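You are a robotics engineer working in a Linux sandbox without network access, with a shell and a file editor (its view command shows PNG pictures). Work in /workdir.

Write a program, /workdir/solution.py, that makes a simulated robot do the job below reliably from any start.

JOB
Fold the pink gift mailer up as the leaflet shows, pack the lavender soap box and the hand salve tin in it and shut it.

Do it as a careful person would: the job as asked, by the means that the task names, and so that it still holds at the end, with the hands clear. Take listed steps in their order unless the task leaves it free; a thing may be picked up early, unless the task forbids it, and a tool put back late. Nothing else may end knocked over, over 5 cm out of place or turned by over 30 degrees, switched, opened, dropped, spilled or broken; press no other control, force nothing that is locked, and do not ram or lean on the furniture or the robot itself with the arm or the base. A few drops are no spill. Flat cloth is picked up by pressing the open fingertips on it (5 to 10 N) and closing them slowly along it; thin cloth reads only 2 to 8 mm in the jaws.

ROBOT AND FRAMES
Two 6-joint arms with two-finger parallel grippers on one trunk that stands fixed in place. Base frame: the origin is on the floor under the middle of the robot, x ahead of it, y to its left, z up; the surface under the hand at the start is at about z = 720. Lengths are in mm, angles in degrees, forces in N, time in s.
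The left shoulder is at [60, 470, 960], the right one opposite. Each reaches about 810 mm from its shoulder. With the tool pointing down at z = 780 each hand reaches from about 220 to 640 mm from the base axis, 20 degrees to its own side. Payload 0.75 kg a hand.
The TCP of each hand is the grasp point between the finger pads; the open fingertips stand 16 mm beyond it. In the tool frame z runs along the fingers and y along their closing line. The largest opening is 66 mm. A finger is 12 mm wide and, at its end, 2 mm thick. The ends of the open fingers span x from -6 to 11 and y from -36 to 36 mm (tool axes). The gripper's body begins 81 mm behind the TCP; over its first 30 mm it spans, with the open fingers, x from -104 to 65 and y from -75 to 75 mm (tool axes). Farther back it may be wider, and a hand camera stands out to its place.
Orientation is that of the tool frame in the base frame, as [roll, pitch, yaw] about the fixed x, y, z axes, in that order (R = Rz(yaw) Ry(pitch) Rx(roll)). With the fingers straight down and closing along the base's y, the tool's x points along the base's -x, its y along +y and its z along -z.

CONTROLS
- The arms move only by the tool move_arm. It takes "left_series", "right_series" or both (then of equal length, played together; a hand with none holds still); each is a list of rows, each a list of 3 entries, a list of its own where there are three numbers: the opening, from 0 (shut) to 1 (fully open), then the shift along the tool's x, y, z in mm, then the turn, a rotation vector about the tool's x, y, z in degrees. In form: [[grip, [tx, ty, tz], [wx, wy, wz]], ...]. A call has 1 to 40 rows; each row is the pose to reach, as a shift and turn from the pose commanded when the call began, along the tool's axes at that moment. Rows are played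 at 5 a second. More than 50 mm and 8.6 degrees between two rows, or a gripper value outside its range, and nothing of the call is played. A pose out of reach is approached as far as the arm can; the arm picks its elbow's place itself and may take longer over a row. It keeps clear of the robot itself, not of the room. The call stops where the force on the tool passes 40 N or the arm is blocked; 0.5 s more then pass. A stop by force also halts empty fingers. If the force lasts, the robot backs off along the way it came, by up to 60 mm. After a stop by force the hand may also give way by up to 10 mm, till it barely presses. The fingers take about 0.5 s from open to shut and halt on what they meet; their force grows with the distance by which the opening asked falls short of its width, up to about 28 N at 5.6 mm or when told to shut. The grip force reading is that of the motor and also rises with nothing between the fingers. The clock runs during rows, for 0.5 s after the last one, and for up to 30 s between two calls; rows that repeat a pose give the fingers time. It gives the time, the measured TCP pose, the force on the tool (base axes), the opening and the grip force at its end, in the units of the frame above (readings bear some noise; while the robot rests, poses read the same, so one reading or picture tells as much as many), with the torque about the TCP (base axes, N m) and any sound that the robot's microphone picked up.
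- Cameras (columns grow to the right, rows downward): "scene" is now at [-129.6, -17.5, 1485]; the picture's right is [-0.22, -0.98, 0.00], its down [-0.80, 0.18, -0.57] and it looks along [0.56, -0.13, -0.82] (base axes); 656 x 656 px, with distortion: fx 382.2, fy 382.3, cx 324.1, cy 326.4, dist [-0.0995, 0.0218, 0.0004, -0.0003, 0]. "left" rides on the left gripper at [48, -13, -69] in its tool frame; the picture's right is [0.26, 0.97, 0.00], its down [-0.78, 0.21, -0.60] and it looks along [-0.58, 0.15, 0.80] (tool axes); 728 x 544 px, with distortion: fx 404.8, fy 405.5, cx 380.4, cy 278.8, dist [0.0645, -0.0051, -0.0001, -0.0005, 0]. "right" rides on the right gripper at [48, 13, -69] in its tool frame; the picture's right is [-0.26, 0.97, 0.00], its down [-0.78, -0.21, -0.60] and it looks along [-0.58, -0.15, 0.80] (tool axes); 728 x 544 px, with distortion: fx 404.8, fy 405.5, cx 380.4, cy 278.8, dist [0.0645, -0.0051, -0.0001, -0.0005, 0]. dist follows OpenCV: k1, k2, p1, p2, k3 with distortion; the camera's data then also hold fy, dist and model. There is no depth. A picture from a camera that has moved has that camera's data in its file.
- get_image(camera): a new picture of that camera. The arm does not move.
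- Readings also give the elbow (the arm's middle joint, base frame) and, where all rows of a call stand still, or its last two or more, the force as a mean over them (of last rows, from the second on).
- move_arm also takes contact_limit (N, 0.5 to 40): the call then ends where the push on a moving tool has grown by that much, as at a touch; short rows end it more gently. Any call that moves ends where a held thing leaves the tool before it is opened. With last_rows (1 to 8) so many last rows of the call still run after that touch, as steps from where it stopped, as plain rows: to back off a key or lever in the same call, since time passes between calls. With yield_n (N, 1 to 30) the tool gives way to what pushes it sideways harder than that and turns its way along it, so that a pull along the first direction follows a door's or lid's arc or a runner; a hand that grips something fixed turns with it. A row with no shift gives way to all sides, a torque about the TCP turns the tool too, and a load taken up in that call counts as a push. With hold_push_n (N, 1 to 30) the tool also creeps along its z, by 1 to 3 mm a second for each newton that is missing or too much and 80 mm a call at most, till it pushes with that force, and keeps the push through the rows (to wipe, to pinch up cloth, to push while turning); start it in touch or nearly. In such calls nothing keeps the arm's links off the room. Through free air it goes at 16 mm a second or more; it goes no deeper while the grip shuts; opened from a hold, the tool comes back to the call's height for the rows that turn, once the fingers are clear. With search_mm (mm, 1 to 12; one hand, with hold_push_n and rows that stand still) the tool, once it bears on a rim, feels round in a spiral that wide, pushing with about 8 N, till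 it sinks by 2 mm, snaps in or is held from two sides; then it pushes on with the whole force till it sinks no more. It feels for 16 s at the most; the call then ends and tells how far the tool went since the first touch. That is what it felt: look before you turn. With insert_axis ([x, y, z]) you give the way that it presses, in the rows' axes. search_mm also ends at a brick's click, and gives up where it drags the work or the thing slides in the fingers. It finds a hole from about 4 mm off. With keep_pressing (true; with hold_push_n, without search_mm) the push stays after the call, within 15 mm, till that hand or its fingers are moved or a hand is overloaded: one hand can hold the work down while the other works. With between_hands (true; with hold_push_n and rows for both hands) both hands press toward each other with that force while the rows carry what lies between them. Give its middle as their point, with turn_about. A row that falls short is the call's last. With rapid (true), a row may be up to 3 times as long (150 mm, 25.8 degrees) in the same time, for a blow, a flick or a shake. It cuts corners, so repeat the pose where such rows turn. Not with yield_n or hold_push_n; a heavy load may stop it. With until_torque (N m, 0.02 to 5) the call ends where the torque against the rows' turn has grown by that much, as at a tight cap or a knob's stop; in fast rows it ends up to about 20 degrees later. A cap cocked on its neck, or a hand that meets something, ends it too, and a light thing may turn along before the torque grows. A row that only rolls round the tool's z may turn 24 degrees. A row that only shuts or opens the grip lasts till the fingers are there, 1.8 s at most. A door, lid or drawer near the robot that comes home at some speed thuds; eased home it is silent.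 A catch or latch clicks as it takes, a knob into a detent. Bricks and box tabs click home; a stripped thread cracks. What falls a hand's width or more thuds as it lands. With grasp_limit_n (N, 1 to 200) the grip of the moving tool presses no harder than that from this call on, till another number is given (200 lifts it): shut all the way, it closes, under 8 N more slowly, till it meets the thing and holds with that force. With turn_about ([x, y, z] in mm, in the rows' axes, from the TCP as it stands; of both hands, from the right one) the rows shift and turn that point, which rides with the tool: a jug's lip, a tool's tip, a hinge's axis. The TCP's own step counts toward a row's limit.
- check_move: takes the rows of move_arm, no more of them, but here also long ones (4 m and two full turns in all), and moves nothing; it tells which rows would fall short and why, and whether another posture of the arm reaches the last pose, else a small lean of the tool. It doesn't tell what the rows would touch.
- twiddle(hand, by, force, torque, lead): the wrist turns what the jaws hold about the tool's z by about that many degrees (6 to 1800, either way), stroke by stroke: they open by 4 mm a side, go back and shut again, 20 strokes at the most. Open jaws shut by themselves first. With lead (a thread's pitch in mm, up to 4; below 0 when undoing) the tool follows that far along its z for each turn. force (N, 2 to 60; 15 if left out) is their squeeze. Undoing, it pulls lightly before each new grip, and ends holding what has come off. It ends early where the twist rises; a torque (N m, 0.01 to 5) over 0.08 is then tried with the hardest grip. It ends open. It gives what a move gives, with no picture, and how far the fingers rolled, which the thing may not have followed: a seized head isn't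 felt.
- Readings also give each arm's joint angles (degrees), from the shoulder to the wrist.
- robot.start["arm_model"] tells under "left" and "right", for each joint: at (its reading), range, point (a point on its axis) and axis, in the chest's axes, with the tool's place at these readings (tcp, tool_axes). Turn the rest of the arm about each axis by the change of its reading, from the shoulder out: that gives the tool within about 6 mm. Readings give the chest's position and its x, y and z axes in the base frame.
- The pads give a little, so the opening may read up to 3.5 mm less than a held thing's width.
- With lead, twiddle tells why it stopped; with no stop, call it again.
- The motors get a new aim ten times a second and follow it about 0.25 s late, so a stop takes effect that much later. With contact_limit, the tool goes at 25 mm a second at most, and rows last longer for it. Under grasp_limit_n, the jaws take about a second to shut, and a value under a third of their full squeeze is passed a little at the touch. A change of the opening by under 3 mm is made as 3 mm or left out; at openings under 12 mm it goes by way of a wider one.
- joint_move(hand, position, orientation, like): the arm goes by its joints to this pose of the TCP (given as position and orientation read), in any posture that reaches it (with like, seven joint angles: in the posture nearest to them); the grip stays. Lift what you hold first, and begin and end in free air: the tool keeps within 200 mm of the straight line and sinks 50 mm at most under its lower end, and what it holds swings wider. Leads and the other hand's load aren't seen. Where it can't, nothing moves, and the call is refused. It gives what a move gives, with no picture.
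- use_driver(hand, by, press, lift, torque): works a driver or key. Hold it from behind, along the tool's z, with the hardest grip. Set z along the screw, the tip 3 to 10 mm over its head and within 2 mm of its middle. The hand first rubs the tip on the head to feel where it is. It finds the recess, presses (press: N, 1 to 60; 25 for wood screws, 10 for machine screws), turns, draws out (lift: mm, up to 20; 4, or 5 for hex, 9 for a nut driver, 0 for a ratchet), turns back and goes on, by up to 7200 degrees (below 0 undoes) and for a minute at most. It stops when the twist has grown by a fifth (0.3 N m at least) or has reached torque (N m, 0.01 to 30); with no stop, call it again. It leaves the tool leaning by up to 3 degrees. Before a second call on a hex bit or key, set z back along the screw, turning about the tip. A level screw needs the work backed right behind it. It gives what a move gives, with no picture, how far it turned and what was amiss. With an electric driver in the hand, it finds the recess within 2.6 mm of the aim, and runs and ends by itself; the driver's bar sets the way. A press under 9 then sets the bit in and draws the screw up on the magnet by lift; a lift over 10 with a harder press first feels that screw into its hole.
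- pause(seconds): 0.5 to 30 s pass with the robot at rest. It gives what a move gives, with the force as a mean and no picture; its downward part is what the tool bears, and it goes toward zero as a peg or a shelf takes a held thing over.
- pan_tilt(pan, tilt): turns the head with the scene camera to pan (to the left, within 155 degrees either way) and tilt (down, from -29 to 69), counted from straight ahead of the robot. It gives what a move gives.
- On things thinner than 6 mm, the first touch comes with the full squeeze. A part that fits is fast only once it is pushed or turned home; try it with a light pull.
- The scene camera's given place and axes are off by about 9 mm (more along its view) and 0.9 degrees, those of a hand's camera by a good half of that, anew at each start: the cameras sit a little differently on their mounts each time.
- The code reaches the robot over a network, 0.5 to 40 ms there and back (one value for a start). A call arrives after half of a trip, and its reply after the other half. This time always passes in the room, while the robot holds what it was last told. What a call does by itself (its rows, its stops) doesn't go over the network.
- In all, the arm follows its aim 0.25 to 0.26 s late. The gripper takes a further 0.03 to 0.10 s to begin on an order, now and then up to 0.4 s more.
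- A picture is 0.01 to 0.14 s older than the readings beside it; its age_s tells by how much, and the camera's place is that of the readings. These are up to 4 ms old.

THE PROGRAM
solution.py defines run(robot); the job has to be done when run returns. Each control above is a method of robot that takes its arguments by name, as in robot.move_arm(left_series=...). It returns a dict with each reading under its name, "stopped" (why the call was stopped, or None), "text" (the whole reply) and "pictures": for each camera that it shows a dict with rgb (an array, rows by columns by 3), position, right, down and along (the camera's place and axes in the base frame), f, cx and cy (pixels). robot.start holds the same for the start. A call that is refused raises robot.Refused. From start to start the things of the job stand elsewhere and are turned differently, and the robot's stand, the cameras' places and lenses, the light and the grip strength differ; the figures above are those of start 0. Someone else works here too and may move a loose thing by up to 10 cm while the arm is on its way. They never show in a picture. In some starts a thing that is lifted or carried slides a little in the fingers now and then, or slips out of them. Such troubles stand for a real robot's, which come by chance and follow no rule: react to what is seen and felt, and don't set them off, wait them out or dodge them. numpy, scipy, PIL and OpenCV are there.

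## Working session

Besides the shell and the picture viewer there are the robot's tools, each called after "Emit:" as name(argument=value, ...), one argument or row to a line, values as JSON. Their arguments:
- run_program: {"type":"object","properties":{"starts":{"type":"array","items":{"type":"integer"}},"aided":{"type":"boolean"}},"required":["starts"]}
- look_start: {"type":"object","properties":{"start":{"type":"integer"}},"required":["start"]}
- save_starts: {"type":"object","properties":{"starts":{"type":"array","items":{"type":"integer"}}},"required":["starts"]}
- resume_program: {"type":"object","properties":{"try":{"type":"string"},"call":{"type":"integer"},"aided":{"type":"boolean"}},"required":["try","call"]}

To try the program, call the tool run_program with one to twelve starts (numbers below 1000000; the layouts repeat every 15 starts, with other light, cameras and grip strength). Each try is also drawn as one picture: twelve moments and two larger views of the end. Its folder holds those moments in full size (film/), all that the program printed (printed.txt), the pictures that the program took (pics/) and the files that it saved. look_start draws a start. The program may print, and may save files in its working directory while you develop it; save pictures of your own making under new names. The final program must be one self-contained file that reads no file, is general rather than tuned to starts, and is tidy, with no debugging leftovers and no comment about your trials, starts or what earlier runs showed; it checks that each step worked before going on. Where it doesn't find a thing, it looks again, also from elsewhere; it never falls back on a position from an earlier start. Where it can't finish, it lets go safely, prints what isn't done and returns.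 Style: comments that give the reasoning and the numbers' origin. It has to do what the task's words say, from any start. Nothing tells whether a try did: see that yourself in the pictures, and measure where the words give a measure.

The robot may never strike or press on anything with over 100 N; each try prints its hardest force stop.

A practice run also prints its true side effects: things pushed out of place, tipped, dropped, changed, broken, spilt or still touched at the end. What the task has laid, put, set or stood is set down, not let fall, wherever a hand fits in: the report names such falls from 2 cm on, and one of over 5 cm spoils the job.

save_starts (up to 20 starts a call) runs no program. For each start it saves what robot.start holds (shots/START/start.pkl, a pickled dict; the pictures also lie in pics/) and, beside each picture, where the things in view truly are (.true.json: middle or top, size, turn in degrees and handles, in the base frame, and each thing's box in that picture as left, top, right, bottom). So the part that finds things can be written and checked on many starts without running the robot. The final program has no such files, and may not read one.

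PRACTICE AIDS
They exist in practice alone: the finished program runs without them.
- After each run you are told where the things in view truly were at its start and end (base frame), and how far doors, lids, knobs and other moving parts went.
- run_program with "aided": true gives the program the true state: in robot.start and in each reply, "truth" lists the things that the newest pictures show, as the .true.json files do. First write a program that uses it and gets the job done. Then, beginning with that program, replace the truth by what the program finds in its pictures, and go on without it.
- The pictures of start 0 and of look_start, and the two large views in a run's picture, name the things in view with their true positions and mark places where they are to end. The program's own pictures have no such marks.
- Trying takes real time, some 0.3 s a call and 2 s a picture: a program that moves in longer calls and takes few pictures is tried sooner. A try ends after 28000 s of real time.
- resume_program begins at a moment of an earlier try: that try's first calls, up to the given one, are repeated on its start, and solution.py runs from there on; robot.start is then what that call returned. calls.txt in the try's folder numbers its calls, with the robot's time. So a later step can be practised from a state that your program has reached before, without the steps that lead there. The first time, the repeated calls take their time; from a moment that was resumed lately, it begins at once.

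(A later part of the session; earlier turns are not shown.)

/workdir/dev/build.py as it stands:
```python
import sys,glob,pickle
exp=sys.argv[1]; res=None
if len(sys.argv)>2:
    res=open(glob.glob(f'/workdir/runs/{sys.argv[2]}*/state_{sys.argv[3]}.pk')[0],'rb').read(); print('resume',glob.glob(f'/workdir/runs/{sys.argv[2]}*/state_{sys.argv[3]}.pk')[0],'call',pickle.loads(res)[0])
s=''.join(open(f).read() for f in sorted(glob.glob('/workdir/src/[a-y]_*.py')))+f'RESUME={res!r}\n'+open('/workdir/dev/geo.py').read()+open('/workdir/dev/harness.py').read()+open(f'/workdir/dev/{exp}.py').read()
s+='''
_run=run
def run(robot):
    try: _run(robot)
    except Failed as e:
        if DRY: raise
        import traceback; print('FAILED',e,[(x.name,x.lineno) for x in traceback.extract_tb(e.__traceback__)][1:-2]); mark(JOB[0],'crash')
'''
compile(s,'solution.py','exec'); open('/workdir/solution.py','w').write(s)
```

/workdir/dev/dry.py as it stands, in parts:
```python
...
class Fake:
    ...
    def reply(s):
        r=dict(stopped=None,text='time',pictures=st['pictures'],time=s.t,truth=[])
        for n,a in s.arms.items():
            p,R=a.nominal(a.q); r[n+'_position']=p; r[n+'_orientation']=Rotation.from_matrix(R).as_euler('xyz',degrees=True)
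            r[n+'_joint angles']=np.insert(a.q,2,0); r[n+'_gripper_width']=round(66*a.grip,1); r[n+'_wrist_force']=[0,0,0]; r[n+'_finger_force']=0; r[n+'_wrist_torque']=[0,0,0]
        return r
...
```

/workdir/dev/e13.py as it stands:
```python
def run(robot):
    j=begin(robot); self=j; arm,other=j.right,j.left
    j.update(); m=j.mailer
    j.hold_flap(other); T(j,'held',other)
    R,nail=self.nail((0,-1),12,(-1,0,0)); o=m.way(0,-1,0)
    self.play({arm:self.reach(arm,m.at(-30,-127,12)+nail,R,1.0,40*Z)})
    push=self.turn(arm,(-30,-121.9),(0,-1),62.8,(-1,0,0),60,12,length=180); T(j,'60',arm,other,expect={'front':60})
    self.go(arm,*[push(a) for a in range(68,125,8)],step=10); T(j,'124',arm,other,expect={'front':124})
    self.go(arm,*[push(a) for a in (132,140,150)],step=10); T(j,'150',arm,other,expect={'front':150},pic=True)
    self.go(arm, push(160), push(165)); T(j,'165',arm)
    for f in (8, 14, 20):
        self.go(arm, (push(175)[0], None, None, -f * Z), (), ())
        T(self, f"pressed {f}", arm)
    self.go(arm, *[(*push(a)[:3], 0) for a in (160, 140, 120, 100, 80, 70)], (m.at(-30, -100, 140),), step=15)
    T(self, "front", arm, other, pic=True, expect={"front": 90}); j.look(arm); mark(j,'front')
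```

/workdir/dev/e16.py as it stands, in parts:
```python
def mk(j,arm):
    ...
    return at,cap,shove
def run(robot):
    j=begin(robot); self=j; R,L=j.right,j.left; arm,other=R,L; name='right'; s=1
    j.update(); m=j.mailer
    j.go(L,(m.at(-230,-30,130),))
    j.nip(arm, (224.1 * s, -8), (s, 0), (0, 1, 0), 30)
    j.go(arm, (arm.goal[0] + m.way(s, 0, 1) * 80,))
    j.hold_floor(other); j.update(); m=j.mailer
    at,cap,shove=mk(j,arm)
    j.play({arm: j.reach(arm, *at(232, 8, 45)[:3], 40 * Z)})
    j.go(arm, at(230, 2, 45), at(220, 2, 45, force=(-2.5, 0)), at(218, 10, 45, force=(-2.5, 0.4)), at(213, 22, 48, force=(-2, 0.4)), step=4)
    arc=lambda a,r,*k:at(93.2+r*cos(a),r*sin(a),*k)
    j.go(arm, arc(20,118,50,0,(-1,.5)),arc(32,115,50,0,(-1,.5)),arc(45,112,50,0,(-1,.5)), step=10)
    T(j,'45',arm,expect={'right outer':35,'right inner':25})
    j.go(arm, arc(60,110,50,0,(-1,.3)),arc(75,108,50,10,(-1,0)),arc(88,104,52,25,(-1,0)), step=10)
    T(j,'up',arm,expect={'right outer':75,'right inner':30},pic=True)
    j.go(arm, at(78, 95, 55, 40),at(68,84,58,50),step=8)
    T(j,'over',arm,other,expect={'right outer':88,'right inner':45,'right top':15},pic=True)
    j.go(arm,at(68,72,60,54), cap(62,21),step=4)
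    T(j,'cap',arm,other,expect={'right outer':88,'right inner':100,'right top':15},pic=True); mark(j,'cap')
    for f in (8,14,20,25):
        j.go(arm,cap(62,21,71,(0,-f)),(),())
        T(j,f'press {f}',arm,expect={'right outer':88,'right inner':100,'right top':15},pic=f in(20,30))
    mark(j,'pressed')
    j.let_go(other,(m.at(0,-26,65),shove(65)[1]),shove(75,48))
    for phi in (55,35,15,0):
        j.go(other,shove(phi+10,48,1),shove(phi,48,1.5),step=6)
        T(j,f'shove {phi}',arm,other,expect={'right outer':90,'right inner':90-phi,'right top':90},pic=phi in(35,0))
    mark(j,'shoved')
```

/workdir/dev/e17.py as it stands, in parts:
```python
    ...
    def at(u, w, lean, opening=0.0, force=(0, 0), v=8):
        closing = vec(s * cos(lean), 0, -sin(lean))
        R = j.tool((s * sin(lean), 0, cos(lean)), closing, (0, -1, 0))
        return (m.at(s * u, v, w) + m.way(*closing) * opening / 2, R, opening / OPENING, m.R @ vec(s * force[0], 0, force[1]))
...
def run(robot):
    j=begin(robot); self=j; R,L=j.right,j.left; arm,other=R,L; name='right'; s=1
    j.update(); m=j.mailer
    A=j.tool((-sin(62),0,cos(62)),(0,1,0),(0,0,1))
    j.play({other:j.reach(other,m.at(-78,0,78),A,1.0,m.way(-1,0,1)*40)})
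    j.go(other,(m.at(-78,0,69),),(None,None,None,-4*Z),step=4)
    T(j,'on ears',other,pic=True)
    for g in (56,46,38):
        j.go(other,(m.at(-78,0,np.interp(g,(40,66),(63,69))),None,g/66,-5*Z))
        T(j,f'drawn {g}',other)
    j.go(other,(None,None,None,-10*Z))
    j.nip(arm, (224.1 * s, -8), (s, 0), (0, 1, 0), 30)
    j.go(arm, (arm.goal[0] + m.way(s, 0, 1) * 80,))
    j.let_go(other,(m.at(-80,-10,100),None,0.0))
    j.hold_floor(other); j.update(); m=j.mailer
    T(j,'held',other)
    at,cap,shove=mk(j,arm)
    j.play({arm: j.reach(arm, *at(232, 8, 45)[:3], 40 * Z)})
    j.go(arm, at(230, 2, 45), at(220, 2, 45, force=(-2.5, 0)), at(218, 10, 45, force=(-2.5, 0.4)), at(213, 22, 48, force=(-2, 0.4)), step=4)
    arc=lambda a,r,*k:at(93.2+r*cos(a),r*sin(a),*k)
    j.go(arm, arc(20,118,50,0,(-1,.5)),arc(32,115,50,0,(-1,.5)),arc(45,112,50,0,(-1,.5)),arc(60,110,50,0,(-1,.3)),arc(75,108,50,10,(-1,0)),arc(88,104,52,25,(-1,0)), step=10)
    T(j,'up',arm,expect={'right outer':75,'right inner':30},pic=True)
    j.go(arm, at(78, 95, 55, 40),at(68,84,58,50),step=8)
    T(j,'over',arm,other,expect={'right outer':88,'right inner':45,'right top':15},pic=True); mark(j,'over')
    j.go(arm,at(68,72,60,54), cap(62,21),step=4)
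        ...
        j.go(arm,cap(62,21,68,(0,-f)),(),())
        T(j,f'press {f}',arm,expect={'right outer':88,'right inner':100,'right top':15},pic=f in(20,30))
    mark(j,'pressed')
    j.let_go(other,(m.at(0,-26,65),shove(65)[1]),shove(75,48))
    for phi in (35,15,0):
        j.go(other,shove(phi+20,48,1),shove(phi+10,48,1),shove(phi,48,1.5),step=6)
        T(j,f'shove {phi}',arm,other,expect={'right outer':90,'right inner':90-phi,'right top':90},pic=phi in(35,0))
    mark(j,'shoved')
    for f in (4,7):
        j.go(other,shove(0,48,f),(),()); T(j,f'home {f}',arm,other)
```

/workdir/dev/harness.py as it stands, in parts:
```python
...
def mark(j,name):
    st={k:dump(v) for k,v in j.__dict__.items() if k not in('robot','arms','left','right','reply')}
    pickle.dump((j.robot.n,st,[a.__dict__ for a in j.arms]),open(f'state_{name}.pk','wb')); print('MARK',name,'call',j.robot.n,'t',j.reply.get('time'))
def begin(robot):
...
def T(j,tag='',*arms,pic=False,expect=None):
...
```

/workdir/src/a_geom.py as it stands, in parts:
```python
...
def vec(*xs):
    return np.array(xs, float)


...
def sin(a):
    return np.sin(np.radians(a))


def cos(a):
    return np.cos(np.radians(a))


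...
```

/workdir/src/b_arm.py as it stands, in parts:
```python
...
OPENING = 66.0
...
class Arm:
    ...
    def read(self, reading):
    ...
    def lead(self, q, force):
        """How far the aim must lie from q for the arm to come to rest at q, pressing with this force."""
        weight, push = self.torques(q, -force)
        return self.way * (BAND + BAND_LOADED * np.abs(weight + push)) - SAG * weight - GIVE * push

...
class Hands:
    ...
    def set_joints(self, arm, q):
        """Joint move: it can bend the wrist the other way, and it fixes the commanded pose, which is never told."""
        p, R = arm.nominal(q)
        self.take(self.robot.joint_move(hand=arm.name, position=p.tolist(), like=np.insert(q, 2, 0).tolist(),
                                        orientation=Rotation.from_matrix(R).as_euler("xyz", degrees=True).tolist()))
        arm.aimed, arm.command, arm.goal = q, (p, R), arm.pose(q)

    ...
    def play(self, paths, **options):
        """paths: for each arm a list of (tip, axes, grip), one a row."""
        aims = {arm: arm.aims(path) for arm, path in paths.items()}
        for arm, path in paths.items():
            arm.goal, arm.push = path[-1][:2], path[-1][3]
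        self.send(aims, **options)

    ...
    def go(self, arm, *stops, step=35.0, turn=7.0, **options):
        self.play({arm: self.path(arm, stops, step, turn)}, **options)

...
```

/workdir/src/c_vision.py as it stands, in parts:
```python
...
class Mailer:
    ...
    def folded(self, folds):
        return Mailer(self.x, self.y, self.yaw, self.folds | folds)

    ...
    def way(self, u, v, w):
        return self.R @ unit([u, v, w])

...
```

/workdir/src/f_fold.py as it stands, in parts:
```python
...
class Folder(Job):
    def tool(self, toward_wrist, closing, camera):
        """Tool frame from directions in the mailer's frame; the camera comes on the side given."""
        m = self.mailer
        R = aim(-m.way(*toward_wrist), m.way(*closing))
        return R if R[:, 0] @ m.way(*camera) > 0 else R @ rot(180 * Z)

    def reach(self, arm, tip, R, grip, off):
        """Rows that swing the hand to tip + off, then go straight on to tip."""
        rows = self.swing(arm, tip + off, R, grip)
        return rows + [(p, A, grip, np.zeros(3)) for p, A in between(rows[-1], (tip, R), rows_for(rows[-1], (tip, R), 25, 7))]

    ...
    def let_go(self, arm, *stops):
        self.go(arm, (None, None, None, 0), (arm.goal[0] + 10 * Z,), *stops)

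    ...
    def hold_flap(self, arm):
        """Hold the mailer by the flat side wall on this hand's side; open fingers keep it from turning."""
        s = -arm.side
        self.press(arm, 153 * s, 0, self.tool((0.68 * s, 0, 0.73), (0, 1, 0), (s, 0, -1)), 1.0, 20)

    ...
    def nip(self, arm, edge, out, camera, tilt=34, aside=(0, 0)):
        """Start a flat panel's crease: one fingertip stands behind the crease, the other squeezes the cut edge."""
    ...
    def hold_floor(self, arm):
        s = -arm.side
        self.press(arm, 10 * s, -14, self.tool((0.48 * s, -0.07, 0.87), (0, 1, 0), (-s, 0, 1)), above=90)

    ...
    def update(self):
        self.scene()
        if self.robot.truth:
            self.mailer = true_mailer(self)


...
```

```bash
cd /workdir && head -8 runs/043_start5/printed.txt | cut -c1-250; python3 - <<'E'
import pickle,glob
for f in sorted(glob.glob('runs/043_start5/p*_scene.pkl')):
    d=pickle.load(open(f,'rb'))
    for t in d['truth']:
        if 'ear' in t['name'] or 'front wall' in t['name'] or 'top' in t['name']: print(f[-14:],{k:v for k,v in t.items() if k not in('box',)})
    break
E
```

```text
[124] on ears: F=80 B=77 rfe=84 rbe=80 lfe=86 lbe=82 | off [-0. -0.2] -0.0 | l miss [-1 -1 -2] F [-2 -1 8] w 66 f-/left back ear:-1 f+/left front ear:-2
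[125] drawn 56: lfe=87 | off [-0. -0.2] -0.0 | l miss [-1 -1 -2] F [-3 -3 9] w 55 f-/left back ear:-2 f+/left front ear:-2
[126] drawn 46: F=81 B=78 lbe=83 | off [-0. -0.2] -0.0 | l miss [-0 -1 -1] F [-2 -2 8] w 46 f-/left back ear:-1 f+/left front ear:-1
[127] drawn 38: B=79 | off [-0. -0.2] -0.0 | l miss [-1 -1 -1] F [-3 -1 7] w 37 f-/left back ear:-1 f+/left front ear:-2
[132] nipped: F=83 lfe=89 rI=1 | off [-1. -0.1] -0.0 | r miss [ 1 -1 0] F [ 1 1 11] w 64 f-/right outer:1 f-/right top:0 f+/right inner:-1 f+/table:1
[133] tilted: rT=10 rI=24 | off [-1. -0.1] -0.0 | r miss [ 0 -1 0] F [ 5 -4 18] w 63 f-/right back ear:-6 f-/right front ear:-6 f-/right outer:1 f-/right top:1 f+/right inner:-2
   press left h 0.2 slant -4.4 -> -4.1 F [ 0.7  0.6 15.3]
[140] held: F=82 lfe=86 lbe=82 rT=0 rI=5 | off [0. 0.] 0.0 | l miss [-0 1 -0] F [-1 1 15] w 0 f+/floor:1 f-/floor:1 rail/front:1
p122_scene.pkl {'name': 'pink gift mailer left wall top', 'centre': [376.0, 172.0, 722.0], 'moves': 'turns', 'axis': [1.0, 0.09, 0.0], 'pivot': [376.0, 168.0, 722.0], 'now': -0.1, 'shut_open': [90.0, 0.0]}
p122_scene.pkl {'name': 'pink gift mailer right wall top', 'centre': [403.0, -147.0, 722.0], 'moves': 'turns', 'axis': [-1.0, -0.09, 0.0], 'pivot': [403.0, -143.0, 721.0], 'now': 0.3, 'shut_open': [90.0, 0.0]}
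p122_scene.pkl {'name': 'pink gift mailer left front ear', 'centre': [343.0, 101.0, 756.0], 'handles': [[364.0, 104.0, 756.0]], 'moves': 'turns', 'axis': [0.19, 0.02, -0.98], 'pivot': [317.0, 96.0, 753.0], 'now': 85.5, 'shut_open': [90.0, 0.0]}
p122_scene.pkl {'name': 'pink gift mailer left back ear', 'centre': [422.0, 109.0, 757.0], 'handles': [[401.0, 110.0, 758.0]], 'moves': 'turns', 'axis': [0.22, 0.02, 0.97], 'pivot': [448.0, 108.0, 753.0], 'now': 81.7, 'shut_open': [90.0, 0.0]}
p122_scene.pkl {'name': 'pink gift mailer right back ear', 'centre': [438.0, -78.0, 757.0], 'handles': [[418.0, -83.0, 758.0]], 'moves': 'turns', 'axis': [-0.22, -0.02, -0.97], 'pivot': [463.0, -71.0, 753.0], 'now': 80.2, 'shut_open': [90.0, 0.0]}
p122_scene.pkl {'name': 'pink gift mailer right front ear', 'centre': [359.0, -83.0, 756.0], 'handles': [[380.0, -84.0, 756.0]], 'moves': 'turns', 'axis': [-0.19, -0.02, 0.98], 'pivot': [332.0, -83.0, 753.0], 'now': 83.8, 'shut_open': [90.0, 0.0]}
```

```bash
cd /workdir && python3 - <<'E'
s=open('dev/e17.py').read()
a=s.index("    A=j.tool((-sin(62)"); b=s.index("    at,cap,shove=mk")
s=s[:a]+'''    j.hold_flap(other)
    j.nip(arm, (224.1 * s, -8), (s, 0), (0, 1, 0), 30)
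    j.go(arm, (arm.goal[0] + m.way(s, 0, 1) * 80,))
    j.let_go(other,(other.goal[0]+m.way(-s*.3,0,1)*100,None,0.0))
    j.hold_floor(other); j.update(); m=j.mailer
    T(j,'held',other); mark(j,'held')
    A=j.tool((s*.9,.35,1),(-.35*s,.9,0),(-s,0,1))
    j.play({arm:j.reach(arm,m.at(s*100,108,105),A,0.0,m.way(s,0,.3)*75)})
    j.go(arm,(m.at(s*100,56,105),),step=10); T(j,'back',arm,expect={'back':90},pic=True)
    j.go(arm,(m.at(s*100,95,105),),(m.at(s*175,85,120),)); T(j,'left',arm)
    A=j.tool((s*.9,-.4,1),(.4*s,.9,0),(-s,0,1))
    j.go(arm,(m.at(s*150,-90,75),A),(m.at(s*70,-85,48),))
    j.go(arm,(m.at(s*70,-60,48),None,None,m.way(0,1,0)*.5),step=8); T(j,'front',arm,other,expect={'front':90},pic=True)
    j.go(arm,(m.at(s*70,-80,48),None,None,0),(m.at(s*150,-80,80),)); T(j,'left',arm)
'''+s[b:]
s=s.replace("for f in (4,7):","for f in (3,):")
open('dev/e17.py','w').write(s)
E
python3 dev/build.py e17 038 ears && python3 dev/dry.py | cut -c1-200 | head -16
```

```text
resume /workdir/runs/038_start5/state_ears.pk call 121
   press left h 0.0 slant 0.0 -> -0.0 F [0. 0. 0.]
[129] nipped: | r q [ 41 39 98 0 42 -146] f+/right inner:-1 f-/right inner:-0
[130] tilted: | r q [ 52 52 73 -22 78 -126]
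   press left h 0.0 slant -4.1 -> -4.1 F [0. 0. 0.]
[137] held: | l q [ 51 44 94 36 21 110] f+/floor:1 f-/floor:1
MARK held call 137 t 36.800000000000004
[140] back: | r q [29 47 72 46 67 70] f+/right wing:-3 f-/right wing:-10
[141] left: | r q [21 46 71 44 75 66]
[143] front: | r q [ 50 31 121 133 20 27] f+/front:-5 f-/front:-2 f+/right front ear:-4 | l q [ 51 44 94 36 21 110] f+/floor:1 f-/floor:1 rail/front:1
[144] left: | r q [ 41 19 137 124 25 28]
[147] up: | r q [ 31 35 104 76 46 -36] f+/right inner:-2
[148] over: | r q [ 32 42 102 88 48 -47] f-/right back ear:-3 f-/right outer:-1 f+/right inner:-2 | l q [ 51 44 94 36 21 110] f+/floor:1 f-/floor:1 rail/front:1
MARK over call 148 t 68.5
[149] cap: | r q [ 31 47 101 94 52 -55] f-/right back ear:-3 f-/right outer:1 f+/right inner:-1 | l q [ 51 44 94 36 21 110] f+/floor:1 f-/floor:1 rail/front:1
MARK cap call 149 t 70.4
[150] press 8: | r q [ 31 48 101 94 52 -56] f-/right back ear:-3 f-/right outer:1 f+/right top:-2 f+/right inner:-4
```

```bash
cd /workdir && sed -i 's/m.at(s\*70,-60,48)/m.at(s*70,-63.5,48)/' dev/e17.py && python3 dev/build.py e17 038 ears
```

```text
resume /workdir/runs/038_start5/state_ears.pk call 121
```

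Emit:
resume_program(
  try="runs/038_start5",
  call=121,
  aided=true,
)

```text
start 5: the program ran to its end; ended at 320 s after 35 calls; force stops 0; side effects: gift mailer right side is still touched; gift mailer right roll is still touched; gift mailer right inner is still touched; gift mailer left front ear is still touched; picture: runs/044_start5/film.png
truly, at the start (base frame, mm): pink gift mailer middle [302.0, -43.0, 721.0], turned -125.0 degrees; lavender soap box middle [311.0, -372.0, 733.0], turned -88.0 degrees; pink gift mailer inside top [306.0, -45.0, 723.0], turned -125.0 degrees; hand salve tin middle [404.0, -375.0, 732.0], turned -92.0 degrees; pink gift mailer left outer wall middle [374.0, 59.0, 721.0], turned to -0.0 degrees (shut 90.0, open 0.0); pink gift mailer back wall middle [376.0, -95.0, 721.0], turned to -0.0 degrees (shut 90.0, open 0.0); pink gift mailer left back ear middle [442.0, 1.0, 721.0], turned to 0.0 degrees (shut 90.0, open 0.0); pink gift mailer left wall top middle [394.0, 88.0, 721.0], turned to 0.0 degrees (shut 90.0, open 0.0); pink gift mailer front wall middle [229.0, 9.0, 721.0], turned to 0.0 degrees (shut 90.0, open 0.0); pink gift mailer left front ear middle [296.0, 103.0, 721.0], turned to -0.0 degrees (shut 90.0, open 0.0); pink gift mailer left inner wall middle [414.0, 116.0, 721.0], turned to 0.0 degrees (shut 90.0, open 0.0); pink gift mailer left lid wing middle [510.0, -61.0, 721.0], turned to 0.0 degrees (shut 90.0, open 0.0); pink gift mailer lid middle [449.0, -146.0, 721.0], turned to -0.0 degrees (shut 90.0, open 0.0); pink gift mailer right outer wall middle [230.0, -145.0, 721.0], turned to -0.0 degrees (shut 90.0, open 0.0); pink gift mailer right back ear middle [308.0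, -189.0, 721.0], turned to 0.0 degrees (shut 90.0, open 0.0); outer shower door middle [168.0, -645.0, 944.0], slid to 0.0 (shut 0.0, open 580.0)
truly, at the end (base frame, mm): pink gift mailer middle [381.0, -1.0, 730.0], turned -78.0 degrees; lavender soap box middle [311.0, -372.0, 733.0], turned -88.0 degrees; hand salve tin middle [404.0, -375.0, 732.0], turned -92.0 degrees; pink gift mailer right outer wall middle [401.0, -95.0, 753.0], turned to 89.0 degrees (shut 90.0, open 0.0); pink gift mailer right inner wall middle [398.0, -80.0, 756.0], turned to 74.7 degrees (shut 90.0, open 0.0); pink gift mailer right wall top middle [401.0, -95.0, 785.0], turned to 89.5 degrees (shut 90.0, open 0.0); pink gift mailer front wall middle [321.0, -17.0, 761.0], turned to 84.6 degrees (shut 90.0, open 0.0); pink gift mailer back wall middle [442.0, 10.0, 761.0], turned to 84.2 degrees (shut 90.0, open 0.0); pink gift mailer right lid wing middle [474.0, -99.0, 841.0], turned to 1.4 degrees (shut 90.0, open 0.0); pink gift mailer lid middle [452.0, 3.0, 849.0], turned to 0.8 degrees (shut 90.0, open 0.0); pink gift mailer left front ear middle [324.0, 84.0, 771.0], turned to 70.8 degrees (shut 90.0, open 0.0); pink gift mailer left back ear middle [397.0, 95.0, 771.0], turned to 81.6 degrees (shut 90.0, open 0.0); pink gift mailer left outer wall middle [354.0, 121.0, 741.0], turned to -0.2 degrees (shut 90.0, open 0.0); pink gift mailer tuck flap middle [461.0, -3.0, 934.0], turned to -0.0 degrees (shut 90.0, open 0.0); pink gift mailer left lid wing middle [430.0, 106.0, 860.0], turned to 0.0 degrees (shut 90.0, open 0.0); pink gift mailer left wall top middle [347.0, 155.0, 744.0], turned to 0.1 degrees (shut 90.0, open 0.0)
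truly, parts that move: pink gift mailer left outer wall turns from 90 (shut) to 0 (open) degrees: -0 at the start, -0.2 to -0 on the way, -0.2 at the end; pink gift mailer back wall turns from 90 (shut) to 0 (open) degrees: -0 at the start, -0 to 90.8 on the way, 84.2 at the end; pink gift mailer left back ear turns from 90 (shut) to 0 (open) degrees: 0 at the start, 0 to 81.7 on the way, 81.6 at the end; pink gift mailer left wall top turns from 90 (shut) to 0 (open) degrees: 0 at the start, -0.1 to 0.1 on the way, 0.1 at the end; pink gift mailer front wall turns from 90 (shut) to 0 (open) degrees: 0 at the start, 0 to 91.3 on the way, 84.6 at the end; pink gift mailer left front ear turns from 90 (shut) to 0 (open) degrees: -0 at the start, -0 to 85.5 on the way, 70.8 at the end; pink gift mailer left inner wall turns from 90 (shut) to 0 (open) degrees: 0 at the start, 0 to 0.2 on the way, 0.2 at the end; pink gift mailer left lid wing turns from 90 (shut) to 0 (open) degrees: 0 at the start, 0 to 0 on the way, 0 at the end
er:-1
   press left h 0.1 slant -4.3 -> -4.0 F [-0.2  1.8 15.5]
[137] held: F=79 B=76 rT=0 rI=5 | off [0. 0.] 0.0 | l miss [-0 1 -0] F [-2 -0 16] w 0 f+/floor:0 f-/floor:0 rail/left front ear:1
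MARK held call 137 t 273.0
[140] back: B=91 lid=3 rW=11 | off [0. 0.] 0.0 | r miss [ 2 2 -0] F [-2 7 -3] w 0 f-/right wing:-2
[141] left: B=86 lid=1 rW=1 | off [0. 0.] 0.0 | r miss [ 1 1 -2] F [-1 4 -2] w 0
[143] front: F=91 | off [0. 0.] 0.0 | r miss [ 0 0 -0] F [ 0 -3 2] w 0 f+/front:-2 f+/right front ear:1 | l miss [-0 1 -0] F [-2 -0 18] w 0 f+/floor:0 f-/floor:0
[144] left: F=86 | off [0. 0.] 0.0 | r miss [-0 0 -2] F [-1 1 -3] w 0
[147] up: F=85 B=82 rfe=88 rbe=87 rO=80 rT=11 rI=16 | off [-1. 0.5] 0.4 | r miss [-1 -1 -0] F [ 2 -3 1] w 25 f+/right inner:0
[148] over: rfe=91 rbe=90 rO=90 rT=27 rI=24 | off [-1. 0.5] 0.4 | r miss [-1 3 5] F [ 4 -3 5] w 51 f-/right outer:1 f+/right inner:0 | l miss [-1 1 -0] F [-3 1 17] w 0 f+/floor:0 f-/floor:0 rail/front:1
MARK over call 148 t 305.8
[149] cap: rfe=89 rbe=89 rO=88 rT=63 rI=23 | off [-1. 0.5] 0.4 | r miss [-1 5 8] F [ 1 -1 6] w 50 f-/right outer:1 f+/right inner:0 | l miss [-1 1 -0] F [-3 0 17] w 0 f+/floor:0 f-/floor:0 rail/front:1
MARK cap call 149 t 308.1
[150] press 8: rO=86 rT=78 rI=36 | off [-1. 0.5] 0.4 | r miss [1 5 2] F [-2 1 8] w 50 f+/right inner:-0
[151] press 16: rI=46 | off [-1. 0.5] 0.4 | r miss [ 2 5 -1] F [-2 1 14] w 51 f+/right top:-1 f+/right inner:-1
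MARK pressed call 151 t 310.6
[153] shove 35: B=83 rO=88 rT=85 rI=60 | off [-0.8 0.3] 0.5 tilt 1 z 722.0 | r miss [ 2 5 -3] F [-2 2 12] w 51 f+/right top:-2 f+/right inner:-2 | l miss [ 0 -2 -1] F [-6 -4 3] w 0 f+/right inner:0 f-/right inner:0 f-/OTHER f+:20
[154] shove 15: rT=88 rI=76 | off [-0.4 0.2] 0.5 tilt 1 z 724.0 | r miss [ 3 5 -3] F [-2 2 14] w 51 f+/right top:-2 f+/right inner:-2 f+/OTHER f-:14 | l miss [-1 1 -2] F [-6 -2 2] w 0 f+/right inner:0 f-/right inner:0 f-/OTHER f+:15
[155] shove 0: lfe=78 rT=90 rI=75 | off [ 8. -8.4] 6.2 tilt 4 z 728.0 | r miss [ 5 4 -8] F [ 0 1 11] w 51 f+/right outer:-0 f-/right outer:1 f+/right top:-4 f+/right inner:-4 f+/OTHER f-:12 | l miss [-2 2 1] F [-8 -2 4] w 0 f+/right inner:-0 f-/right inner:-0 f-/OTHER f+:10
MARK shoved call 155 t 318.1
[156] home 3: B=84 lfe=71 | off [ 10.2 -10.4] 7.7 tilt 5 z 730.0 | r miss [ 7 4 -9] F [ 1 1 10] w 51 f+/right outer:-1 f-/right outer:-0 f+/right top:-5 f+/right inner:-5 f+/OTHER f-:10 | l miss [1 1 2] F [-9 -3 4] w 0 f+/right inner:-1 f-/right inner:-1 f-/OTHER f+:10
```

```bash
cd /workdir && python3 - <<'E'
s=open('dev/e16.py').read()
s=s[:s.index('def run')]+'''def run(robot):
    j=begin(robot); self=j; R,L=j.right,j.left; arm,other=R,L; name='right'; s=1
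    m=j.mailer
    if DRY: j.mailer=m=m.folded({'right outer':88,'right inner':46,'right top':78,'front':86,'back':84})
    at,cap,shove=mk(j,arm)
    def grip(phi,r,lean,front,force=0):
        u,w=86.6-r*sin(phi)-1.35*cos(phi),66-r*cos(phi)
        opening=(95-u)/cos(lean); closing=vec(s*cos(lean),0,-sin(lean))
        A=j.tool((s*sin(lean)*cos(front),-sin(front),cos(lean)*cos(front)),closing,(0,-1,0))
        return m.at(s*u,np.interp(lean,(30,62),(-5,8)),w)+m.way(*closing)*opening/2,A,opening/OPENING,force*Z
    j.go(arm,cap(62,21,68,(0,-5)))
    j.let_go(other,(other.goal[0]+80*Z,),(other.goal[0]+m.way(-s,0,.8)*180,))
    for g in ((50,24,50,3,-2),(42,28,36,10,-1),(30,33,20,16,-1),(20,37,8,16,0),(10,37,2,16,.5),(0,37,0,16,.5)):
        j.go(arm,grip(*g),step=5,turn=5)
        T(j,f'grip {g[0]}',arm,expect={'right outer':90,'right inner':100-g[0],'right top':80},pic=g[0] in(30,0))
    j.go(arm,(None,None,0.0),(),()); T(j,'squeezed',arm); mark(j,'squeezed')
    for f in (8,16,22):
        j.go(arm,(None,None,None,-f*Z),(),()); T(j,f'down {f}',arm)
    j.go(arm,(None,None,None,-3*Z),(None,None,0.3),(),()); T(j,'opened',arm); mark(j,'opened')
'''
open('dev/e18.py','w').write(s)
E
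python3 dev/build.py e18 044 pressed && python3 dev/dry.py | cut -c1-200 | head -16
```

```text
resume /workdir/runs/044_start5/state_pressed.pk call 151
[154] grip 50: | r q [ 35 42 103 87 39 -46] f-/right back ear:-3 f-/right front ear:0 f-/right outer:0 f+/right top:0 f+/right inner:-1
[155] grip 42: | r q [ 42 37 106 72 21 -27] f-/right front ear:-2 f-/right outer:1 f+/right inner:-0 d405/right wing:-2
[156] grip 30: | r q [ 50 36 102 5 17 40] f-/right front ear:-2 f-/right outer:0 f+/right inner:0
[157] grip 20: | r q [ 53 39 94 -15 31 58] f-/right front ear:-2 f-/right outer:0 f+/right inner:-0
[158] grip 10: | r q [ 55 40 90 -19 39 61] f-/right front ear:-2 f-/right outer:0 f+/right inner:-0
[159] grip 0: | r q [ 55 41 89 -20 41 62] f-/right front ear:-2 f-/right outer:1 f+/right inner:-0
[160] squeezed: | r q [ 55 41 89 -20 41 62] f-/right front ear:-6 f-/right outer:-5 f+/right top:-1 f-/right top:-5 f+/right inner:-8
MARK squeezed call 160 t 12.1
[161] down 8: | r q [ 55 41 89 -20 41 62] f-/right front ear:-6 f-/right outer:-5 f+/right top:-1 f-/right top:-5 f+/right inner:-8
[162] down 16: | r q [ 55 41 89 -20 41 62] f-/right front ear:-6 f-/right outer:-5 f+/right top:-1 f-/right top:-5 f+/right inner:-8
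[163] down 22: | r q [ 55 41 89 -20 41 62] f-/right front ear:-6 f-/right outer:-5 f+/right top:-1 f-/right top:-5 f+/right inner:-8
[164] opened: | r q [ 55 41 89 -20 41 62] f+/right inner:-7
MARK opened call 164 t 17.5
dry ok, time 18
```

```bash
cd /workdir && sed -i 's/(42,28,36,10,-1)/(42,28,38,11,-1)/; s/np.interp(lean,(30,62),(-5,8))/np.interp(lean,(40,62),(-3,8))/' dev/e18.py && python3 dev/build.py e18 044 pressed
```

```text
resume /workdir/runs/044_start5/state_pressed.pk call 151
```

Emit:
resume_program(
  try="runs/044_start5",
  call=151,
  aided=true,
)

```text
start 5: the program ran to its end; ended at 331 s after 13 calls; force stops 0; side effects: gift mailer right side is still touched; gift mailer right inner is still touched; picture: runs/045_start5/film.png
truly, at the start (base frame, mm): pink gift mailer middle [302.0, -43.0, 721.0], turned -125.0 degrees; lavender soap box middle [311.0, -372.0, 733.0], turned -88.0 degrees; pink gift mailer inside top [306.0, -45.0, 723.0], turned -125.0 degrees; hand salve tin middle [404.0, -375.0, 732.0], turned -92.0 degrees; pink gift mailer left outer wall middle [374.0, 59.0, 721.0], turned to -0.0 degrees (shut 90.0, open 0.0); pink gift mailer back wall middle [376.0, -95.0, 721.0], turned to -0.0 degrees (shut 90.0, open 0.0); pink gift mailer left back ear middle [442.0, 1.0, 721.0], turned to 0.0 degrees (shut 90.0, open 0.0); pink gift mailer left wall top middle [394.0, 88.0, 721.0], turned to 0.0 degrees (shut 90.0, open 0.0); pink gift mailer front wall middle [229.0, 9.0, 721.0], turned to 0.0 degrees (shut 90.0, open 0.0); pink gift mailer left front ear middle [296.0, 103.0, 721.0], turned to -0.0 degrees (shut 90.0, open 0.0); pink gift mailer left inner wall middle [414.0, 116.0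, 721.0], turned to 0.0 degrees (shut 90.0, open 0.0); pink gift mailer left lid wing middle [510.0, -61.0, 721.0], turned to 0.0 degrees (shut 90.0, open 0.0); pink gift mailer lid middle [449.0, -146.0, 721.0], turned to -0.0 degrees (shut 90.0, open 0.0); pink gift mailer right outer wall middle [230.0, -145.0, 721.0], turned to -0.0 degrees (shut 90.0, open 0.0); pink gift mailer right back ear middle [308.0, -189.0, 721.0], turned to 0.0 degrees (shut 90.0, open 0.0); outer shower door middle [168.0, -645.0, 944.0], slid to 0.0 (shut 0.0, open 580.0)
truly, at the end (base frame, mm): pink gift mailer middle [389.0, 11.0, 721.0], turned -86.0 degrees; lavender soap box middle [311.0, -372.0, 733.0], turned -88.0 degrees; pink gift mailer inside top [393.0, 11.0, 723.0], turned -86.0 degrees; hand salve tin middle [404.0, -375.0, 732.0], turned -92.0 degrees; pink gift mailer right wall top middle [395.0, -81.0, 785.0], turned to 81.6 degrees (shut 90.0, open 0.0); pink gift mailer right inner wall middle [394.0, -66.0, 757.0], turned to 78.5 degrees (shut 90.0, open 0.0); pink gift mailer right outer wall middle [396.0, -83.0, 753.0], turned to 88.7 degrees (shut 90.0, open 0.0); pink gift mailer right lid wing middle [467.0, -90.0, 842.0], turned to 1.4 degrees (shut 90.0, open 0.0); pink gift mailer left lid wing middle [453.0, 121.0, 842.0], turned to 0.0 degrees (shut 90.0, open 0.0); pink gift mailer back wall middle [451.0, 15.0, 753.0], turned to 83.7 degrees (shut 90.0, open 0.0); pink gift mailer front wall middle [327.0, 6.0, 753.0], turned to 84.6 degrees (shut 90.0, open 0.0); pink gift mailer left front ear middle [347.0, 100.0, 754.0], turned to 85.2 degrees (shut 90.0, open 0.0); pink gift mailer lid middle [460.0, 16.0, 841.0], turned to 0.4 degrees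 (shut 90.0, open 0.0); pink gift mailer left wall top middle [378.0, 170.0, 722.0], turned to 0.1 degrees (shut 90.0, open 0.0); pink gift mailer left back ear middle [419.0, 107.0, 754.0], turned to 81.4 degrees (shut 90.0, open 0.0); pink gift mailer left inner wall middle [375.0, 204.0, 722.0], turned to 0.2 degrees (shut 90.0, open 0.0)
truly, parts that move: pink gift mailer left outer wall turns from 90 (shut) to 0 (open) degrees: -0 at the start, -0 to -0 on the way, 0 at the end; pink gift mailer back wall turns from 90 (shut) to 0 (open) degrees: -0 at the start, -0 to 90.8 on the way, 83.7 at the end; pink gift mailer left back ear turns from 90 (shut) to 0 (open) degrees: 0 at the start, 0 to 81.7 on the way, 81.4 at the end; pink gift mailer left wall top turns from 90 (shut) to 0 (open) degrees: 0 at the start, -0.1 to 0.1 on the way, 0.1 at the end; pink gift mailer front wall turns from 90 (shut) to 0 (open) degrees: 0 at the start, 0 to 91.3 on the way, 84.6 at the end; pink gift mailer left front ear turns from 90 (shut) to 0 (open) degrees: -0 at the start, -0 to 85.5 on the way, 85.2 at the end; pink gift mailer left inner wall turns from 90 (shut) to 0 (open) degrees: 0 at the start, 0 to 0.2 on the way, 0.2 at the end; pink gift mailer left lid wing turns from 90 (shut) to 0 (open) degrees: 0 at the start, 0 to 0 on the way, 0 at the end
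[154] grip 50: F=85 B=83 lid=1 rfe=89 rbe=89 lfe=86 lbe=82 rO=88 rT=83 rI=41 rW=1 | off [-1. -0.3] 0.2 | r miss [0 5 4] F [-2 4 1] w 43 f-/right outer:-0 f+/right inner:-0
   MSG 155 stopped in row 3 (right hand): the held thing left the tool; the commanded pose is now the measured one
[155] grip 42: rI=49 | off [-2.3 -4.3] -0.9 | r miss [-0 3 5] F [ 1 -1 1] w 35 f+/right inner:-0
[156] grip 30: rT=84 rI=57 | off [-7.2 -1.9] -2.8 | r miss [-6 3 10] F [ 1 -2 3] w 28 f-/right outer:0 f+/right inner:0
[157] grip 20: B=84 rO=89 rT=86 rI=69 | off [-6.9 -0.8] -2.4 | r miss [-6 6 11] F [ 2 -3 3] w 21 d405/tuck:-1 f-/right outer:-0 f+/right inner:-0
[158] grip 10: rI=79 | off [-5.3 -0.6] -1.4 | r miss [-5 7 12] F [ 3 -2 1] w 15 d405/tuck:-1 f-/right outer:-0 f+/right inner:-0
[159] grip 0: rI=80 | off [-5. -0.1] -0.9 tilt 1 z 723.0 | r miss [-8 8 14] F [ 2 -2 2] w 15 d405/tuck:-0 f-/right outer:-1 f-/right top:0 f+/right inner:1
[160] squeezed: rT=85 | off [-5.5 -0.1] -0.7 tilt 1 z 723.0 | r miss [-8 8 14] F [ 0 -1 3] w 14 d405/tuck:0 f-/right outer:-1 f-/right top:0 f+/right inner:-0
MARK squeezed call 160 t 325.3
[161] down 8: rI=82 | off [-5.1 -1.1] -0.9 | r miss [-7 7 12] F [0 2 9] w 14 d405/tuck:-1 f-/right outer:-0 f-/right top:1 f+/right inner:-1
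[162] down 16: | off [-5.1 -1.1] -0.9 | r miss [-7 7 12] F [-3 3 15] w 14 d405/tuck:-1 f-/right outer:-0 f-/right top:1 f+/right inner:-1
[163] down 22: rT=84 | off [-5.1 -1.1] -0.9 | r miss [-7 7 12] F [-2 2 19] w 14 d405/tuck:-1 f-/right outer:-0 f-/right top:1 f+/right inner:-1
[164] opened: rT=82 rI=78 | off [-0.6 -1.5] -0.7 | r miss [-5 6 10] F [1 0 3] w 20 d405/tuck:-1 f-/right outer:0 f+/right inner:0
MARK opened call 164 t 330.8
```

```bash
cd /workdir && python3 - <<'E'
s=open('dev/e18.py').read()
a=s.index("    j.go(arm,cap(62,21,68,(0,-5)))")
s=s[:a]+'''    j.go(arm,()); T(j,'as is',arm); print((arm.aimed-arm.q).round(2), arm.lead(arm.q,np.zeros(3)).round(2))
    try: j.set_joints(arm,arm.aimed); print(j.reply['text'][:300]); arm.goal=grip(0,37,0,16)[:2]
    except robot.Refused as e: print('refused',e)
    T(j,'anchored',arm); print((arm.aimed-arm.q).round(2))
    j.go(arm,grip(0,34,0,20,.5)); j.go(arm,(None,None,0.0),(),()); T(j,'squeezed',arm); mark(j,'squeezed')
    j.go(arm,(None,None,None,3*Z),(),()); T(j,'lifted',arm)
    for f in (8,16,22):
        j.go(arm,(None,None,None,-f*Z),(),()); T(j,f'down {f}',arm)
    j.go(arm,(None,None,None,-3*Z),(None,None,0.3),(),()); T(j,'opened',arm); mark(j,'opened')
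'''
open('dev/e19.py','w').write(s)
E
python3 dev/build.py e19 045 opened; tail -14 runs/045_start5/calls.txt | cut -c1-200
```

```text
resume /workdir/runs/045_start5/state_opened.pk call 164
151 310.6 s move_arm
152 311.5 s move_arm
153 314.4 s move_arm
154 315.5 s move_arm
155 317.0 s move_arm
156 319.1 s move_arm
157 321.3 s move_arm
158 322.4 s move_arm
159 323.5 s move_arm
160 325.3 s move_arm
161 326.4 s move_arm
162 327.5 s move_arm
163 328.7 s move_arm
164 330.8 s move_arm
```

Emit:
resume_program(
  try="runs/045_start5",
  call=164,
  aided=true,
)

```text
start 5: the program ran to its end; ended at 343 s after 9 calls; force stops 0; side effects: gift mailer right side is still touched; gift mailer right inner is still touched; picture: runs/046_start5/film.png
truly, at the start (base frame, mm): pink gift mailer middle [302.0, -43.0, 721.0], turned -125.0 degrees; lavender soap box middle [311.0, -372.0, 733.0], turned -88.0 degrees; pink gift mailer inside top [306.0, -45.0, 723.0], turned -125.0 degrees; hand salve tin middle [404.0, -375.0, 732.0], turned -92.0 degrees; pink gift mailer left outer wall middle [374.0, 59.0, 721.0], turned to -0.0 degrees (shut 90.0, open 0.0); pink gift mailer back wall middle [376.0, -95.0, 721.0], turned to -0.0 degrees (shut 90.0, open 0.0); pink gift mailer left back ear middle [442.0, 1.0, 721.0], turned to 0.0 degrees (shut 90.0, open 0.0); pink gift mailer left wall top middle [394.0, 88.0, 721.0], turned to 0.0 degrees (shut 90.0, open 0.0); pink gift mailer front wall middle [229.0, 9.0, 721.0], turned to 0.0 degrees (shut 90.0, open 0.0); pink gift mailer left front ear middle [296.0, 103.0, 721.0], turned to -0.0 degrees (shut 90.0, open 0.0); pink gift mailer left inner wall middle [414.0, 116.0, 721.0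], turned to 0.0 degrees (shut 90.0, open 0.0); pink gift mailer left lid wing middle [510.0, -61.0, 721.0], turned to 0.0 degrees (shut 90.0, open 0.0); pink gift mailer lid middle [449.0, -146.0, 721.0], turned to -0.0 degrees (shut 90.0, open 0.0); pink gift mailer right outer wall middle [230.0, -145.0, 721.0], turned to -0.0 degrees (shut 90.0, open 0.0); pink gift mailer right back ear middle [308.0, -189.0, 721.0], turned to 0.0 degrees (shut 90.0, open 0.0); outer shower door middle [168.0, -645.0, 944.0], slid to 0.0 (shut 0.0, open 580.0)
truly, at the end (base frame, mm): pink gift mailer middle [382.0, 4.0, 722.0], turned -86.0 degrees; lavender soap box middle [311.0, -372.0, 733.0], turned -88.0 degrees; pink gift mailer inside top [386.0, 4.0, 723.0], turned -86.0 degrees; hand salve tin middle [404.0, -375.0, 732.0], turned -92.0 degrees; pink gift mailer right inner wall middle [388.0, -75.0, 758.0], turned to 96.6 degrees (shut 90.0, open 0.0); pink gift mailer right outer wall middle [389.0, -90.0, 753.0], turned to 88.8 degrees (shut 90.0, open 0.0); pink gift mailer right wall top middle [389.0, -87.0, 786.0], turned to 68.0 degrees (shut 90.0, open 0.0); pink gift mailer right front ear middle [353.0, -89.0, 754.0], turned to 89.4 degrees (shut 90.0, open 0.0); pink gift mailer left lid wing middle [445.0, 115.0, 842.0], turned to 0.0 degrees (shut 90.0, open 0.0); pink gift mailer right lid wing middle [461.0, -96.0, 842.0], turned to 1.4 degrees (shut 90.0, open 0.0); pink gift mailer front wall middle [320.0, -1.0, 753.0], turned to 84.6 degrees (shut 90.0, open 0.0); pink gift mailer back wall middle [444.0, 9.0, 753.0], turned to 83.7 degrees (shut 90.0, open 0.0); pink gift mailer left front ear middle [339.0, 93.0, 754.0], turned to 85.1 degrees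 (shut 90.0, open 0.0); pink gift mailer left wall top middle [370.0, 163.0, 722.0], turned to 0.1 degrees (shut 90.0, open 0.0); pink gift mailer left back ear middle [411.0, 100.0, 754.0], turned to 81.3 degrees (shut 90.0, open 0.0); pink gift mailer left inner wall middle [367.0, 197.0, 722.0], turned to 0.2 degrees (shut 90.0, open 0.0)
truly, parts that move: pink gift mailer left outer wall turns from 90 (shut) to 0 (open) degrees: -0 at the start, -0 to 0.6 on the way, 0.4 at the end; pink gift mailer back wall turns from 90 (shut) to 0 (open) degrees: -0 at the start, -0 to 83.8 on the way, 83.7 at the end; pink gift mailer left back ear turns from 90 (shut) to 0 (open) degrees: 0 at the start, 0 to 81.7 on the way, 81.3 at the end; pink gift mailer left wall top turns from 90 (shut) to 0 (open) degrees: 0 at the start, 0 to 0.1 on the way, 0.1 at the end; pink gift mailer front wall turns from 90 (shut) to 0 (open) degrees: 0 at the start, 0 to 84.6 on the way, 84.6 at the end; pink gift mailer left front ear turns from 90 (shut) to 0 (open) degrees: -0 at the start, -0 to 85.5 on the way, 85.1 at the end; pink gift mailer left inner wall turns from 90 (shut) to 0 (open) degrees: 0 at the start, 0 to 0.2 on the way, 0.2 at the end; pink gift mailer left lid wing turns from 90 (shut) to 0 (open) degrees: 0 at the start, 0 to 0 on the way, 0 at the end
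[165] as is: F=85 B=84 lfe=85 lbe=81 rO=89 rT=82 rI=78 rW=1 | off [-0.6 -1.5] -0.7 | r miss [-5 6 10] F [1 0 3] w 20 d405/tuck:-1 f-/right outer:0 f+/right inner:0
[ 0.3  0.5  0.1  0.5  0.2 -0.5] [ 0.3 -0.4 -1.  -0.3  0.1  0.4]
time: 332.3
left_position: [355.6, 170.4, 845.8]
left_orientation: [-174.2, -26.2, -91.1]
left_wrist_force: [-0.1, 0.5, 0.3]
left_wrist_torque: [0.02, -0.01, 0.01]
left_gripper_width: 0.0
left_finger_force: 25.4
left_joint angles: [37.3, 14.9, 0.0, 119.6, 36.8, 29.6, 97.7]
left_elbow: [167.0, 387.9,
[166] anchored: rT=86 | off [ 1.8 -2.4] -0.7 | r miss [-3 3 3] F [-1 1 3] w 20 d405/tuck:-1 f-/right outer:1 f+/right inner:0
[ 0.3 -0.1 -0.2  0.3  0.4 -0.4]
[168] squeezed: rO=90 rT=68 rI=112 | off [ 0.5 -4.4] -0.4 tilt 1 z 723.0 | r miss [0 0 3] F [-2 1 -2] w 8 f-/right outer:-1 f+/right top:1 f-/right top:1 f+/right inner:-0
MARK squeezed call 168 t 335.5
[169] lifted: | off [ 0.6 -4.9] 0.0 tilt 2 z 724.0 | r miss [0 1 4] F [-2 2 -3] w 8 f-/right outer:-1 f-/right top:0 f+/right inner:-0
[170] down 8: | off [ 1.5 -6.7] -0.8 tilt 1 z 723.0 | r miss [ 2 -2 1] F [-1 1 6] w 8 f-/right outer:-0 f+/right top:1 f-/right top:1 f+/right inner:-1
[171] down 16: | off [ 1.6 -7.7] -0.6 | r miss [ 2 -2 0] F [-1 2 14] w 8 f-/right outer:-0 f+/right top:0 f+/right inner:-1
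[172] down 22: rT=69 rI=111 | off [ 1.8 -7.8] -0.6 | r miss [ 2 -2 0] F [-3 3 19] w 8 f-/right outer:-0 f+/right top:0 f+/right inner:-1
[173] opened: rO=89 rT=68 rI=97 | off [ 5.6 -8.8] -0.5 | r miss [ 1 -3 0] F [-1 1 -1] w 20 f-/right outer:-0 f-/right top:1 f+/right inner:1
MARK opened call 173 t 342.5
```

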